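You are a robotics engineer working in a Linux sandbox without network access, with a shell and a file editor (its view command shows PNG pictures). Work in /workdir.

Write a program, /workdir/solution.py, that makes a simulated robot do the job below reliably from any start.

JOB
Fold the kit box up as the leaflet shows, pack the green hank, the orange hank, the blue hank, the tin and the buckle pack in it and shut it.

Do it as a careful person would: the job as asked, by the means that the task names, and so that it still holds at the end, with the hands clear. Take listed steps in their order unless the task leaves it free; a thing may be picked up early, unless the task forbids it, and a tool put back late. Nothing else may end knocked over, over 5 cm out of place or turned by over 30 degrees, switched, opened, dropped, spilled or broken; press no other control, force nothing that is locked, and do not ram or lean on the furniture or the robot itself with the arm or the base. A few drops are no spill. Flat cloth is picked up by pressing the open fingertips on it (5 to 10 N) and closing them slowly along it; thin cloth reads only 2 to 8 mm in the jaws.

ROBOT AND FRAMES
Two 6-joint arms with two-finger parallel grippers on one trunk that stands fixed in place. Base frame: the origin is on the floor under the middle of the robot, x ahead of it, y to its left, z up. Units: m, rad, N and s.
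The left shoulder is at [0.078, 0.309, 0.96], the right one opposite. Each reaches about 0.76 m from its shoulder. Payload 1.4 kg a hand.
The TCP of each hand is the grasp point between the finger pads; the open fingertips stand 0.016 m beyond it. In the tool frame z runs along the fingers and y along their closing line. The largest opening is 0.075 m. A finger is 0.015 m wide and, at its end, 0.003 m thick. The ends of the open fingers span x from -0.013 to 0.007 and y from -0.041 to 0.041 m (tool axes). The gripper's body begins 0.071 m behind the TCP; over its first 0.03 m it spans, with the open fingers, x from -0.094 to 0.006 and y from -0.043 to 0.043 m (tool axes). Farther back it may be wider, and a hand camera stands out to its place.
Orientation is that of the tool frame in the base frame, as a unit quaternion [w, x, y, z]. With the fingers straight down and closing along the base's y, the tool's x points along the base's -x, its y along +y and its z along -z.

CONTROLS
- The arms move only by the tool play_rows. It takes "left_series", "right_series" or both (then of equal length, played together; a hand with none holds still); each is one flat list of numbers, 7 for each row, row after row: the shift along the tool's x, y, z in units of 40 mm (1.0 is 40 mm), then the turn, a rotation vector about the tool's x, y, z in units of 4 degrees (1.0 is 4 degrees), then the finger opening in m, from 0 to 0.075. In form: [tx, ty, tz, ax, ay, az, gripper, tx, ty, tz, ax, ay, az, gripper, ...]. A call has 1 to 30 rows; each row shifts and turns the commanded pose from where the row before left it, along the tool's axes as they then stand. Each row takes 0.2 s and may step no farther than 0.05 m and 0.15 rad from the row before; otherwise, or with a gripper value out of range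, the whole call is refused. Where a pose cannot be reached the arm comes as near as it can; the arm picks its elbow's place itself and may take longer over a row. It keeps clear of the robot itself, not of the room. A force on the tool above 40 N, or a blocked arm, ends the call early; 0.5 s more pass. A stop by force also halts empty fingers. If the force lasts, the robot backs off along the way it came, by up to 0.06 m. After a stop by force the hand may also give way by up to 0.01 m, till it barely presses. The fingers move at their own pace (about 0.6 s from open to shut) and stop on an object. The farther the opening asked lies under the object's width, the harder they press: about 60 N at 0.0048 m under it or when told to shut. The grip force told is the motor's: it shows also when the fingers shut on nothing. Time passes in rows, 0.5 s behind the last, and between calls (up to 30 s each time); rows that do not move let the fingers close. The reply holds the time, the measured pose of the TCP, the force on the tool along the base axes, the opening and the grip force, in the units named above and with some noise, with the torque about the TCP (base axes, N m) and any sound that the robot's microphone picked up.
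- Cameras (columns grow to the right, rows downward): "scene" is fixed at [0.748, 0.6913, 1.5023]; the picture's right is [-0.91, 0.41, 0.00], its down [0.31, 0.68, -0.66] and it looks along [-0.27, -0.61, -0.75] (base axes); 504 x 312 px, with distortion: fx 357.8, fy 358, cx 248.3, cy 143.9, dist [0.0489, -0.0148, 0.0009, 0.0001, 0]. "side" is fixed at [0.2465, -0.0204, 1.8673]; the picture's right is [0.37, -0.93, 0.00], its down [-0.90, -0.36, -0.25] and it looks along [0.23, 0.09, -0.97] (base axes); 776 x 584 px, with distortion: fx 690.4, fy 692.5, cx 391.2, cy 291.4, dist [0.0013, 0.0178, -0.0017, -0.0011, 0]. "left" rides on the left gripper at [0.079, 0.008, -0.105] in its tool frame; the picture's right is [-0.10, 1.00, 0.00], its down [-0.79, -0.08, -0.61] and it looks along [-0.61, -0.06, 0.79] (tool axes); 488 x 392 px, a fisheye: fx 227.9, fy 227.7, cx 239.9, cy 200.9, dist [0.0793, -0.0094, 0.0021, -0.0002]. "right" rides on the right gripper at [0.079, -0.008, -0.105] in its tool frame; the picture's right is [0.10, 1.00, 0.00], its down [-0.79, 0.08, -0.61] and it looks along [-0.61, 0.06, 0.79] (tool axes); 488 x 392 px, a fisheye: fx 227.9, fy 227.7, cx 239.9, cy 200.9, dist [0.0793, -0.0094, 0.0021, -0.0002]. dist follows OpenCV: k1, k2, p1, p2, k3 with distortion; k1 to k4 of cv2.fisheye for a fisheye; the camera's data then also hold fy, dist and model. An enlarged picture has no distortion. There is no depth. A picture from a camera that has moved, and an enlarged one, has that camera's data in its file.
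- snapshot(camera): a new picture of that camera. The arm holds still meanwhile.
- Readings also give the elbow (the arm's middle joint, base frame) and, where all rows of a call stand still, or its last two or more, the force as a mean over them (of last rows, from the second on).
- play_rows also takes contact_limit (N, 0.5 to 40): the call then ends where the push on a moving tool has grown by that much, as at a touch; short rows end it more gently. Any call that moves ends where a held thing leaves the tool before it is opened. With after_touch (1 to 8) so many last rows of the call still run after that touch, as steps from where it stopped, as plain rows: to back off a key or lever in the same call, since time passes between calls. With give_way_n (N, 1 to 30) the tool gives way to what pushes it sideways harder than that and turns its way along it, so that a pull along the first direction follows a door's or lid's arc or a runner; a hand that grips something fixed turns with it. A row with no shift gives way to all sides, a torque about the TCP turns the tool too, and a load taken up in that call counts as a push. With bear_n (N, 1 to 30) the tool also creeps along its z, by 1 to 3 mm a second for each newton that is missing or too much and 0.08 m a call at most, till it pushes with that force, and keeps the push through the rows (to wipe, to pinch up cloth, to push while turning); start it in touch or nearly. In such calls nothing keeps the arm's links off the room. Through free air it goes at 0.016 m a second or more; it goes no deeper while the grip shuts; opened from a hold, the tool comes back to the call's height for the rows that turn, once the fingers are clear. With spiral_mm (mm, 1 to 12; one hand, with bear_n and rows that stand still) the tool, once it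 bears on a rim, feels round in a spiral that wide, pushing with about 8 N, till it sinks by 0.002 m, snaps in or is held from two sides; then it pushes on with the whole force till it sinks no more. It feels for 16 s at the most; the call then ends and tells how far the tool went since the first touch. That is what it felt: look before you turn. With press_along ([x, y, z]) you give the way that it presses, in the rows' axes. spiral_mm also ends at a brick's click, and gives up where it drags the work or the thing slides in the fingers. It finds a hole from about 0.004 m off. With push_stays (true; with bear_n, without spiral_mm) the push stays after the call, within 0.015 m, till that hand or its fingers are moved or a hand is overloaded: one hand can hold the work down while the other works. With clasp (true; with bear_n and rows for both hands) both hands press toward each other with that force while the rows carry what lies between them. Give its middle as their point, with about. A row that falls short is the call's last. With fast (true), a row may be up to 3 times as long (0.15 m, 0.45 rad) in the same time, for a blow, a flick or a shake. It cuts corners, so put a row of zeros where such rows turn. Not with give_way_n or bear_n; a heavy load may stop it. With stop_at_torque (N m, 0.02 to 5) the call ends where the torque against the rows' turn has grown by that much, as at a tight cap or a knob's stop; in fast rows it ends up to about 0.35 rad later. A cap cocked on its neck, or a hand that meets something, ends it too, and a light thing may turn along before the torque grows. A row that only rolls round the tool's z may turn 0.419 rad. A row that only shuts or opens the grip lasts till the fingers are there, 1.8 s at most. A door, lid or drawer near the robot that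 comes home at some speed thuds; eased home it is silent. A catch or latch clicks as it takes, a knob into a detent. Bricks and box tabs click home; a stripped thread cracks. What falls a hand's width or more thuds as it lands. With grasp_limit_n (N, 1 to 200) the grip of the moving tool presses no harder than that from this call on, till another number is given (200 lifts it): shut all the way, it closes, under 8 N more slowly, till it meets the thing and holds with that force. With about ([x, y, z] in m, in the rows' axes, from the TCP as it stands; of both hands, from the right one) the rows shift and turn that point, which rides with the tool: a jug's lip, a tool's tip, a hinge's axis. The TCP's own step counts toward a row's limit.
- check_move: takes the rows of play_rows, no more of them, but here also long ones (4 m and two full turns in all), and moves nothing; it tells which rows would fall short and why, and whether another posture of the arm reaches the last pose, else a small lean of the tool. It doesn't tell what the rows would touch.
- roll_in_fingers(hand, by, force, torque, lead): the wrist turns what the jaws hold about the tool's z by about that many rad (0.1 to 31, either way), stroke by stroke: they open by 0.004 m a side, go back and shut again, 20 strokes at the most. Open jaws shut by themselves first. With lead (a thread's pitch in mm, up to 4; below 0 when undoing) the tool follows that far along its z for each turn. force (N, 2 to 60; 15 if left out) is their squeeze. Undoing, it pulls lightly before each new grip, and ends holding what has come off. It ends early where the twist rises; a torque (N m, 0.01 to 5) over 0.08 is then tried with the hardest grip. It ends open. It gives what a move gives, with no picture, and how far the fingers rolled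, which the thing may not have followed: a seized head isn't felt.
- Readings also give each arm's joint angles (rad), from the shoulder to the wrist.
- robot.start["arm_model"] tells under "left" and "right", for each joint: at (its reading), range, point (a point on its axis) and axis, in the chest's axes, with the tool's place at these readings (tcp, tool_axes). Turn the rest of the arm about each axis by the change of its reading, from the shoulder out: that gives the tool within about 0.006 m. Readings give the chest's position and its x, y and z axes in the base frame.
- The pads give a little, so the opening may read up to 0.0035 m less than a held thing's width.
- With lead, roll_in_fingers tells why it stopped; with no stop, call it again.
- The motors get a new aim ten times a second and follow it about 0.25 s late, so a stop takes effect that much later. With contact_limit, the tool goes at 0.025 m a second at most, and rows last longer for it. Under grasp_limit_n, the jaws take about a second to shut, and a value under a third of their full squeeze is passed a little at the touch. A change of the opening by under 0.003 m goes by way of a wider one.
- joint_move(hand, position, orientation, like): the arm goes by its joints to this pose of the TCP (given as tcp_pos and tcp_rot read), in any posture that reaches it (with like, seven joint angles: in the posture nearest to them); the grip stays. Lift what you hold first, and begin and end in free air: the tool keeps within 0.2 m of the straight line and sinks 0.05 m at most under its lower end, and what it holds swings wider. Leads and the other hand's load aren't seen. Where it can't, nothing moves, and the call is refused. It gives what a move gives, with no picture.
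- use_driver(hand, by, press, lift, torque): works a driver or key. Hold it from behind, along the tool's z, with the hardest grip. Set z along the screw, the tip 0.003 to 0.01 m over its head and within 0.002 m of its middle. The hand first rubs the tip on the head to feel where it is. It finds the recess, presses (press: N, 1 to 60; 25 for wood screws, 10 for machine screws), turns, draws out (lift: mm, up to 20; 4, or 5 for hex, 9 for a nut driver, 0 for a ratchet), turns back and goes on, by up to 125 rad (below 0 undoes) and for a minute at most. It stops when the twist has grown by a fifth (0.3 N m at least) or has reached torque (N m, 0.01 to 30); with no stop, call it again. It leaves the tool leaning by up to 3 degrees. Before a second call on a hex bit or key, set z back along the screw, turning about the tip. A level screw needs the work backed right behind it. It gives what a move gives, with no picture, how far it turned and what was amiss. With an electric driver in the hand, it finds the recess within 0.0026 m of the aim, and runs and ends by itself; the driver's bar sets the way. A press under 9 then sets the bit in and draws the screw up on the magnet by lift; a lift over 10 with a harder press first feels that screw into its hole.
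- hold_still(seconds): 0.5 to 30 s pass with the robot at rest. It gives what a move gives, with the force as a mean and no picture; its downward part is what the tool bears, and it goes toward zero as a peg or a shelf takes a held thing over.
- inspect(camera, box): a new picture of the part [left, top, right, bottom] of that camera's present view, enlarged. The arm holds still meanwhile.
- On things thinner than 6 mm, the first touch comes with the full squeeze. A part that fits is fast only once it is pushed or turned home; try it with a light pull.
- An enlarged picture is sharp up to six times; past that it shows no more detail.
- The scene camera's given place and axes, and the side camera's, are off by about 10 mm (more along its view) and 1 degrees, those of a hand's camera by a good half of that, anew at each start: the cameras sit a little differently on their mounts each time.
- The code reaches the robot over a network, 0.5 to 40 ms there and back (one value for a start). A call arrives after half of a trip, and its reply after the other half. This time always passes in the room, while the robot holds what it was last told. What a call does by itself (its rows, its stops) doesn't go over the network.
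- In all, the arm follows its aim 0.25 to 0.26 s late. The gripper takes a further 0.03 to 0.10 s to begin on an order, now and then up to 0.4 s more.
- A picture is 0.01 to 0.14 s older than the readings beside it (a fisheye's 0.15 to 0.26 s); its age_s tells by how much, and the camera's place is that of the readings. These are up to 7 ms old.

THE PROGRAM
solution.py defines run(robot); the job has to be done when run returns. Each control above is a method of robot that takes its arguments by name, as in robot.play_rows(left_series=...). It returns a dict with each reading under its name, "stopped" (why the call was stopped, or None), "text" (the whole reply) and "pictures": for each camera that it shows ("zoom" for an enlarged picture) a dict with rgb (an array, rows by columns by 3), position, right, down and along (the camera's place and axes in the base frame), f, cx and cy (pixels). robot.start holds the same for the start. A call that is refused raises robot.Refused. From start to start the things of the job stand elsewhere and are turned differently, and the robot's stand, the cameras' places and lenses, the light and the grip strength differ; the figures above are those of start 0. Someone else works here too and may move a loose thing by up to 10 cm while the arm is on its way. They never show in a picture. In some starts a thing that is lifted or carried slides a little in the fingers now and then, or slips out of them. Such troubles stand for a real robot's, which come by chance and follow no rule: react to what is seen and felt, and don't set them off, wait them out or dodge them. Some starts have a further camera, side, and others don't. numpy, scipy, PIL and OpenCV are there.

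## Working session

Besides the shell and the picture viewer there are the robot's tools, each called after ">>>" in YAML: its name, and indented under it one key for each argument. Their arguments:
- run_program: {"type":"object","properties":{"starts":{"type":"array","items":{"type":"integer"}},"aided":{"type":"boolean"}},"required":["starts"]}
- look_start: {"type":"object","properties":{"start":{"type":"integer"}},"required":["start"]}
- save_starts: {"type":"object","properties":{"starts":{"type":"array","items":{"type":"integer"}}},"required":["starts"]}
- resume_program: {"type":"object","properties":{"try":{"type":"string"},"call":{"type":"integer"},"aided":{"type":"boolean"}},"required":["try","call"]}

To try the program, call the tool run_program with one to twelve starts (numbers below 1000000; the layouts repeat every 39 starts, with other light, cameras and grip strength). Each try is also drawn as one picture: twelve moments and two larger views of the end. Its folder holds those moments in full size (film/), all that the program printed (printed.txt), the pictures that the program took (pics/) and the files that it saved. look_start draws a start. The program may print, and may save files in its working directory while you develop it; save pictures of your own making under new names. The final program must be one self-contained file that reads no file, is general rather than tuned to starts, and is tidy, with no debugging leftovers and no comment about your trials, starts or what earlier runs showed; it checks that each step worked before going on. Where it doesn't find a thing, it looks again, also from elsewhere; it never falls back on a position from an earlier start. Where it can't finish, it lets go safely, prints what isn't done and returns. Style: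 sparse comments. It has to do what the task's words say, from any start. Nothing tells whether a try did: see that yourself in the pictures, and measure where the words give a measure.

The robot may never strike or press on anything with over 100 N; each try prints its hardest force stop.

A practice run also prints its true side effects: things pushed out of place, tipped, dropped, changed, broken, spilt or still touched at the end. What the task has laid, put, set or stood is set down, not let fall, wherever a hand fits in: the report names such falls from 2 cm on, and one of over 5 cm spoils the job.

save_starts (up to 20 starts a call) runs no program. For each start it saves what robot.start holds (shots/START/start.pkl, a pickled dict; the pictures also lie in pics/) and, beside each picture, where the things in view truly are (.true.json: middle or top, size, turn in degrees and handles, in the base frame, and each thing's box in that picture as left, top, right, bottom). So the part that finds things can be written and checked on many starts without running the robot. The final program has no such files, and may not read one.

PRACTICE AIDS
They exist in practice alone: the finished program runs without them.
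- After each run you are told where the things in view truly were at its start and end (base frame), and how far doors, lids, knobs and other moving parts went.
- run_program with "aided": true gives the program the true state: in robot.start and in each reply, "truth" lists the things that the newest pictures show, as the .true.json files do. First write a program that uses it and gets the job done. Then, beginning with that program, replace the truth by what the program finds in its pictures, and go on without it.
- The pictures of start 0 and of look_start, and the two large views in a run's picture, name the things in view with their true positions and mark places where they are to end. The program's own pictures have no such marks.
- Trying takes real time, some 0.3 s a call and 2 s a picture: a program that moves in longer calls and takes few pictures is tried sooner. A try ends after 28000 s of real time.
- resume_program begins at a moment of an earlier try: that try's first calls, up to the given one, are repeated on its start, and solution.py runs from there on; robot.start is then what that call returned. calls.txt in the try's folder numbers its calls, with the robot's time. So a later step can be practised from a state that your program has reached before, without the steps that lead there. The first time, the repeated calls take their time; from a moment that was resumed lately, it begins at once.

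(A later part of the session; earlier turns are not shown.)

```bash
cd /workdir; ls; wc -l src/*
```

```text
LAST
__pycache__
build.py
dev
my
pics
runs
shots
solution.py
src
start0
   205 src/a_geometry.py
   115 src/b_box.py
   370 src/c_world.py
   183 src/c_x_scene.py
   345 src/d_rig.py
   821 src/f_fold.py
   587 src/g_job.py
  2626 total
```

```bash
cd /workdir; cat src/c_world.py
```

```text
ARM_ERRORS = 22
BOX = 2 * ARM_ERRORS
WORKTOP = np.array([[0.16, -0.72], [0.9, 0.72]])
APEXES = np.array([[0.0057, -0.0395, TIP], [0.0057, 0.0395, TIP]])


def placed(view, position, A):
    return {**view, "position": position, "right": A[:, 0], "down": A[:, 1], "along": A[:, 2]}


def sample(image, pixels):
    pixels = pixels.astype(np.float32)
    return cv2.remap(image, pixels[..., 0], pixels[..., 1], cv2.INTER_LINEAR)


def balanced(view):
    """The picture in units of the table's white."""
    image = view["rgb"].astype(np.float32)
    light = image.sum(2) + 1
    pale = (np.ptp(image, axis=2) < 0.073 * light) & (light > np.percentile(light, 70))
    return image / (np.median(image[pale], 0) if pale.sum() > 50 else np.float32(200))


def card_map(image):
    """1 where a balanced picture shows card, -1 where it shows the table, and 0 elsewhere."""
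    r, g, b = np.moveaxis(cv2.GaussianBlur(image, (0, 0), 0.8), 2, 0)
    light = (r + g + b) / 3 + 1e-3
    warm, hue = (r - b) / light, (g - b) / (r - b + 1e-6)
    card = (warm > 0.28) & (warm < 0.95) & (hue > 0.3) & (hue < 0.72) & (light > 0.1)
    return card.astype(np.float32) - ((abs(warm) < 0.16) & (light > 0.42))


def uncovered(camera, centres, radii):
    """The pixels that none of these spheres hides."""
    mask = np.ones(camera["rgb"].shape[:2], np.uint8)
    circle = np.exp(2j * np.pi * np.arange(12) / 12)
    for centre, radius in zip(centres, radii):
        ray = unit(centre - camera["position"])
        if ray @ camera["along"] > 0.1:
            side = unit(np.cross(ray, camera["down"]))
            ring = centre + radius * (np.outer(circle.real, side) + np.outer(circle.imag, np.cross(ray, side)))
            cv2.fillPoly(mask, [project(camera, ring).clip(-9999, 9999).astype(np.int32)], 0)
    return mask


def shadow(camera, places):
    """The pixels that the card covers, at half size."""
    mask = np.zeros((np.array(camera["rgb"].shape[:2]) + 1) // 2, np.uint8)
    rings = [RINGS[name] @ R.T + t for name, (R, t) in places.items()]
    pixels = (project(camera, np.vstack(rings)) * 8).clip(-99999, 99999).astype(np.int32)
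    for ring in np.split(pixels, np.cumsum([len(ring) for ring in rings[:-1]])):
        cv2.fillPoly(mask, [ring], 1, shift=4)
    return mask


def open_edges(camera, places, names, clear=()):
    """Both ends, in the picture, of each piece of these panels' edges that no card hides."""
    rims = [(np.c_[RIMS[name][:, :2], np.full(len(RIMS[name]), CARD / 2)] @ places[name][0].T + places[name][1],
             RIMS[name][:, 2:] @ places[name][0][:, :2].T, RIMS[name][:, :1:-1] * [-1, 1] @ places[name][0][:, :2].T)
            for name in names]
    X, out, along = map(np.concatenate, zip(*rims))
    eye, solid = camera["position"], {name: place for name, place in places.items() if name not in clear}
    keep = (cast(solid, eye, X + out * 0.001)[1] > 0.96) & (unit(X - eye) @ camera["along"] > 0.3)
    return project(camera, (X - along * 0.003)[keep]), project(camera, (X + along * 0.003)[keep])


def find_fingertips(view):
    """Where the open fingers end in their own camera's picture, or None."""
    expected = project(placed(view, view["mount"], view["axes"]), APEXES)
    light, found = view["rgb"].astype(np.float32).max(2), []
    for x, y in expected.astype(int):
        patch = cv2.resize(light[y - 30:y + 45, x - 30:x + 31], None, fx=4, fy=4, interpolation=cv2.INTER_CUBIC)
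        level = (np.percentile(patch[-60:], 20) + np.percentile(patch[:120], 30)) / 2
        labels = cv2.connectedComponents((patch < level).astype(np.uint8))[1]
        low = labels[-8:][labels[-8:] > 0]
        if not len(low):
            return None
        rows, columns = np.nonzero(labels == np.bincount(low).argmax())
        top = rows.min()
        if top < 8 or np.ptp(columns[rows < top + 16]) > 48:
            return None
        found.append([(columns[rows < top + 8].mean() + 0.5) / 4 + x - 30.5, top / 4 + y - 30.5])
    split = np.diff(found - expected, axis=0)[0]
    return np.array(found) if abs(split[0]) < 18 and abs(split[1]) < 4.5 else None


class World:
    """A Kalman filter over both arms' errors, the box's place and its crease angles.

    An arm's errors are its joints' offsets and sag, its foot's shift and tilt, and its camera's shift and tilt.
    """

    def __init__(self, arms):
        self.arms = arms
        arm = [0.01, 0.012, 0.012, 0.04, 0.04, 0.04, *rad([0.08, 0.1, 0.4, 0.7]), *[0.0015] * 3, 0.008, 0.014, 0.004,
               0.004, 0.004, 0.006, *[0.011] * 3]
        self.P = np.diag(np.square(arm * 2 + [0.01, 0.01, 0.03] + [1e-3] * len(CREASES)))
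        self.x, self.fixed, self.table = np.zeros(len(self.P)), set(), WORKTOP

    def errors(self, hand):
        return self.x[HANDS.index(hand) * ARM_ERRORS:][:ARM_ERRORS]

    def weight_moments(self, hand, q):
        p, R, P, A = self.arms[hand].fk(q, True)
        centres = np.array([(P[1] + P[2]) / 2, (P[2] + P[3]) / 2, P[4], P[5], p + R @ [-0.04, 0, -0.09]])
        weights = np.array([13.7, 9.8, 4.4, 3.9, 6.9])
        levers = np.array([weights[j - 1:] @ (centres[j - 1:] - P[j]) for j in (1, 2, 3, 4)])
        return A[1:5, 1] * levers[:, 0] - A[1:5, 0] * levers[:, 1]

    def tool(self, hand, q, slopes=False):
        """The tool's true pose at these joint readings, and how it moves with the arm's errors."""
        arm, e, moments = self.arms[hand], self.errors(hand), self.weight_moments(hand, q)
        p, R, J = arm.jacobian(q + e[:6] + np.r_[0, e[6:10] * moments, 0])
        E, foot = expm(e[13:16]), arm.points[0]
        p, R = foot + E @ (p - foot) + e[10:13], E @ R
        if not slopes:
            return p, R
        stand = np.eye(6)
        stand[:3, 3:] = -skew(p - foot)
        return p, R, np.hstack([J, J[:, 1:5] * moments, stand])

    def readings(self, hand, p, R, q):
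        """The joint readings, near q, at which the tool truly has this pose."""
        limits = self.arms[hand].limits
        for _ in range(30):
            a, B, J = self.tool(hand, q, True)
            miss = np.r_[p - a, 0.2 * logm(R @ B.T)]
            if norm(miss) < 1e-4:
                break
            J = J[:, :6] * np.repeat([1, 0.2], 3)[:, None]
            step = J.T @ np.linalg.solve(J @ J.T + 1e-4 * np.eye(6), miss)
            q = np.clip(q + step * min(1, 0.5 / abs(step).max()), limits[:, 0] + 0.02, limits[:, 1] - 0.02)
        if norm(miss) > 0.008:
            raise Trouble(f"the {hand} hand cannot reach its aim")
        return q

    def camera(self, view):
        """A hand picture's camera at its true place, and how that place moves with the state."""
        e, k = self.errors(view["hand"]), HANDS.index(view["hand"]) * ARM_ERRORS
        p, R, J = self.tool(view["hand"], view["q"], True)
        position = p + R @ (view["mount"] + e[16:19])
        J[:3] -= skew(position - p) @ J[3:]
        H = np.zeros((6, len(self.x)))
        H[:, k:k + 16], H[:3, k + 16:k + 19], H[3:, k + 19:k + 22] = J, R, R
        return placed(view, position, R @ expm(e[19:22]) @ view["axes"]), H

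    def place(self):
        return self.x[BOX:BOX + 3].copy()

    def put(self, place, shift, degrees):
        k = slice(BOX, BOX + 3)
        self.x[k], self.P[k], self.P[:, k] = place, 0, 0
        self.loosen(shift, degrees)

    def frame(self, box=None):
        box = self.x[BOX:] if box is None else box
        return expm(EZ * box[2]), np.array([box[0], box[1], TABLE])

    def angles(self, box=None):
        return dict(zip(CREASES, deg((self.x[BOX:] if box is None else box)[3:])))

    def places(self, box=None):
        return fold(self.angles(box), *self.frame(box))

    def loosen(self, shift, degrees):
        k = np.arange(BOX, BOX + 3)
        self.P[k, k] += np.square([shift, shift, rad(degrees)])

    def expect(self, crease, degrees, spread):
        i = BOX + 3 + CREASES.index(crease)
        self.P[i], self.P[:, i] = 0, 0
        self.x[i], self.P[i, i] = rad(degrees), rad(spread) ** 2

    def unsettle(self, crease, degrees):
        i = BOX + 3 + CREASES.index(crease)
        self.P[i, i] += rad(degrees) ** 2 * (crease not in self.fixed)

    def fix(self, creases, degrees):
        for crease in creases:
            self.expect(crease, degrees, 0.5)
            self.fixed.add(crease)

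    def see_fingertips(self, view):
        found = find_fingertips(view)
        if found is None:
            return

        def expected(e):
            return project(placed(view, view["mount"] + e[:3], expm(e[3:]) @ view["axes"]), APEXES).ravel()

        k, before = HANDS.index(view["hand"]) * ARM_ERRORS + 16, self.x.copy()
        for _ in range(3):
            e, H = self.x[k:k + 6], np.zeros((4, len(self.x)))
            H[:, k:k + 6] = np.array([(expected(e + d) - expected(e)) / 1e-5 for d in np.eye(6) * 1e-5]).T
            gain = self.P @ H.T @ np.linalg.inv(H @ self.P @ H.T + np.eye(4) * 0.16)
            self.x = before + gain @ (found.ravel() - expected(e) + H @ (self.x - before))
        self.P -= gain @ H @ self.P

    def silhouette(self, camera, box):
        """Points on the card's edges that stand against the table: place, direction, outward normal and panel."""
        places, eye, rows = self.places(box), camera["position"], []
        for i, (name, (R, t)) in enumerate(places.items()):
            at, out, e = RIMS[name][:, :2], RIMS[name][:, 2:], R.T @ (eye - t)
            z = np.where((((e[:2] - at) * out).sum(1) > 0) == (e[2] > CARD / 2), 0, CARD)
            rows.append((np.c_[at, z] @ R.T + t, np.c_[-out[:, 1], out[:, 0], 0 * z] @ R.T,
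                         np.c_[out, z / CARD - 0.5] @ R.T, np.full(len(z), i)))
        X, D, out, who = map(np.concatenate, zip(*rows))
        N = unit(np.cross(D, X - eye))
        N *= np.sign((N * out).sum(1))[:, None]
        pixels, size = project(camera, X), np.array(camera["rgb"].shape[1::-1])
        keep = ((pixels > 4) & (pixels < size - 5)).all(1) & (unit(X - eye) @ camera["along"] > 0.2)
        for beside in (0.003, 0.022):
            keep[keep] = cast(places, eye, (X + N * norm(X - eye, axis=1)[:, None] * beside)[keep])[0] < 0
        return X[keep], D[keep], N[keep], who[keep]

    def motion(self, X, who, box):
        """How points on the panels move with the box's place and creases."""
        places, M = self.places(box), np.zeros((len(X), 3, len(box)))
        M[:, 0, 0] = M[:, 1, 1] = 1
        M[:, :, 2] = np.cross(EZ, X - places["base"][1])
        for i, name in enumerate(PANELS):
            own = who == i
            while name != "base" and own.any():
                panel = PANELS[name]
                R, t = places[panel.parent]
                M[own, :, 3 + CREASES.index(name)] = np.cross(R @ panel.axis, X[own] - R @ panel.pivot - t)
                name = panel.parent
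        return M

    def linearised(self, camera, box):
        """The silhouette's pixels, their outward normals, their shifts with the state, and which have table behind."""
        X, D, N, who = self.silhouette(camera, box)
        pixels = project(camera, X)
        G = np.stack([(project(camera, X + e) - pixels) / 1e-4 for e in np.eye(3) * 1e-4], 2)
        normal = unit(np.einsum("nij,nj->ni", G, D))[:, ::-1] * [1, -1]
        normal *= np.sign(np.einsum("ni,nij,nj->n", normal, G, N))[:, None]
        g = np.einsum("ni,nij->nj", normal, G)
        J = np.c_[-g, -np.cross(X - camera["position"], g), np.einsum("nj,njk->nk", g, self.motion(X, who, box))]
        eye = camera["position"]
        behind = eye[:2] + (X - eye)[:, :2] * (eye[2] - TABLE) / np.maximum(eye[2] - X[:, 2:], 1e-6)
        return pixels, normal, J, ((behind > self.table[0] + 0.005) & (behind < self.table[1])).all(1)

    def varied(self, camera, d):
        A = expm(d[3:6]) @ np.c_[camera["right"], camera["down"], camera["along"]]
        return placed(camera, camera["position"] + d[:3], A), self.x[BOX:] + d[6:]

    def search(self, first, S, labels):
        """The change of the camera's and the box's state that lays the card's shape best over the labels."""
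        spread = np.sqrt(S.diagonal())
        firmer = np.r_[np.ones(9), np.minimum(1, rad(8) / spread[9:])]
        prior = np.linalg.inv(S * np.outer(firmer, firmer))

        def score(d):
            camera, box = self.varied(first, d)
            return cv2.sumElems(labels * shadow(camera, self.places(box)))[0] - 25 * np.sqrt(1 + d @ prior @ d)

        d = np.zeros(len(S))
        J = self.linearised(*self.varied(first, d))[2][:, :9]
        if len(J) < 10:
            return d
        root = np.linalg.cholesky(S[:9, :9])
        _, sizes, V = np.linalg.svd(J @ root / np.sqrt(len(J)), full_matrices=False)
        ways = [(size, np.r_[root @ v / size, d[9:]]) for size, v in zip(sizes, V)]
        creases = [(spread[i], np.eye(len(d))[i]) for i in range(9, len(d)) if spread[i] > rad(2)]
        best = score(d)
        for step in (16, 8, 4, 2):
            for _ in range(6):
                before = best
                moves = [[way * step * k for k in (-2, -1, 1, 2)] for size, way in ways if size > step / 8]
                moves += [[way * rad(step / 2) * k for k in range(-6, 7) if 0 < rad(step / 2) * abs(k) < 5 * size]
                          for size, way in creases]
                for line in moves:
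                    best, d = max([(best, d)] + [(score(d + move), d + move) for move in line], key=lambda e: e[0])
                if best < before + 5:
                    break
        return d

    def overlap(self, view):
        """The share of the believed card that a picture shows as table, and of the card shown that is believed."""
        camera = self.camera(view)[0]
        labels = (card_map(balanced(view)) * uncovered(camera, *view["arm"]))[::2, ::2]
        within = labels[shadow(camera, self.places()) > 0]
        return (within < 0).sum() / max(500, (within != 0).sum()), (within > 0).sum() / max(500, (labels > 0).sum())

    def gauge(self, view, crease, angles):
        """The crease's angle at which its panel's edges, also those before other card, show best; and by how much."""
        image, camera = balanced(view), self.camera(view)[0]
        light = cv2.GaussianBlur(np.log(image.mean(2) + 0.06), (0, 0), 0.7)
        clear = uncovered(camera, *view["arm"]) & past_fingers(camera, image)
        labels, moving = (card_map(image) * clear)[::2, ::2], riders(crease)
        free = clear.astype(np.float32)
        for a, b in zip(*open_edges(camera, self.places(), set(PANELS) - set(moving), moving)):
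            cv2.line(free, *np.round([a, b]).astype(int).tolist(), 0.3, 3)
        free *= clear

        def score(angle):
            places = fold({**self.angles(), crease: angle}, *self.frame())
            a, b = open_edges(camera, places, moving)
            area = cv2.sumElems(labels * shadow(camera, places))[0] / 5
            if not len(a):
                return area
            across = unit(b - a)[:, ::-1] * [1, -1]
            lines = np.linspace(a, b, 5, axis=1)[:, :, None] + np.arange(-3, 4)[:, None] * across[:, None, None]
            profile = sample(light, lines.reshape(len(a), -1, 2)).reshape(len(a), 5, -1).mean(1)
            step = abs(profile[:, 2:] - profile[:, :-2]).max(1)
            weight = norm(b - a, axis=1) * sample(free, (a + b)[None] / 2)[0]
            return area + weight @ (np.minimum(step / 0.14, 1) - 0.5)

        scores = np.convolve(np.pad([score(angle) for angle in angles], 1, "edge"), [0.25, 0.5, 0.25], "valid")
        best = angles[scores.argmax()]
        return best, scores.max() - scores[abs(angles - best) > 15].max()

    def fit(self, view):
        """Fits the card to a hand picture, searching wider if need be; gives the share of its outline that matched."""
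        best = self.fitted(view, 0)
        bent = np.array([abs(angle) > 3 and name not in self.fixed for name, angle in self.angles().items()])
        for enough, shift, spin, bend in ((0.8, 0.008, 3, 5), (0.6, 0.02, 7, 12)):
            if best[0] < enough:
                wide = self.fitted(view, np.r_[np.zeros(6), shift, shift, rad(spin), rad(bend) * bent])
                best = wide if wide[0] > best[0] + 10 * shift else best
        if best[0] > 0.5:
            self.x, self.P = best[1:]
        return best[0]

    def fitted(self, view, doubt):
        image = balanced(view)
        brown, light = image[..., 0] - image[..., 2], image.mean(2)
        first, H = self.camera(view)
        clear = uncovered(first, *view["arm"]) & past_fingers(first, image)
        H = np.vstack([H, np.eye(len(self.x))[BOX:]])
        noise = np.diag(np.square([0.0006] * 3 + [0.0025] * 3 + [1e-5] * (len(H) - 6)))
        S = H @ self.P @ H.T + noise + np.eye(len(H)) * doubt ** 2
        d = self.search(first, S, (card_map(image) * clear)[::2, ::2])
        jump = np.r_[np.zeros(BOX), d[6:]] ** 2
        P = self.P + np.diag(np.where(jump > 4 * self.P.diagonal(), jump, 0))
        S = H @ P @ H.T + noise
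        prior = np.linalg.inv(S)
        for reach in (8, 6, 4, 3, 2, 2):
            pixels, normal, J, backed = self.linearised(*self.varied(first, d))
            if len(J) < 25:
                return 0, self.x, self.P
            offset, found = find_edges(brown, light, pixels, normal, reach)
            seen = sample(clear * np.float32(1), pixels[None])[0] > 0.9
            step = np.zeros(len(d))
            for _ in range(4):
                miss = offset - J @ step
                weight = found * seen / (1 + (miss / (0.3 * reach)) ** 2) / (0.5 * reach) ** 2
                information = J.T @ (J * weight[:, None]) + prior
                step = np.linalg.solve(information, J.T @ (weight * offset) - prior @ d)
            d = d + step
        matched = found & seen & (abs(miss) < 1)
        share = matched.sum() / max(50, (matched | seen & backed & (sample(light, pixels[None])[0] > 0.3)).sum())
        gain = P @ H.T @ prior
        P -= gain @ (S - np.linalg.inv(information)) @ gain.T
        return share, self.x + gain @ d, (P + P.T) / 2


def find_edges(brown, light, pixels, normal, reach):
    """How far along each normal the card gives way to the table, and whether it does."""
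    steps = np.arange(-reach - 4, reach + 4.01, 0.5)
    lines = pixels[:, None] + steps[None, :, None] * normal[:, None]
    B, L = cv2.GaussianBlur(sample(brown, lines), (9, 1), 1.6), sample(light, lines)
    before, after = B[:, 1:-15], B[:, 15:-1]
    drop = (B[:, 6:-10] - B[:, 10:-6]) * ((L[:, 15:-1] > 0.3) & (before > 0.08) & (after < 0.6 * before)) + 1e-6
    best = (drop * (1 - 0.3 * (steps[8:-8] / reach) ** 2)).argmax(1)
    k, i = best.clip(1, drop.shape[1] - 2), np.arange(len(best))
    a, b, c = drop[i, k - 1], drop[i, k], drop[i, k + 1]
    return steps[k + 8] + 0.5 * np.clip(0.5 * (a - c) / (a - 2 * b + c - 1e-9), -1, 1), (b > 0.03) & (best == k)
```

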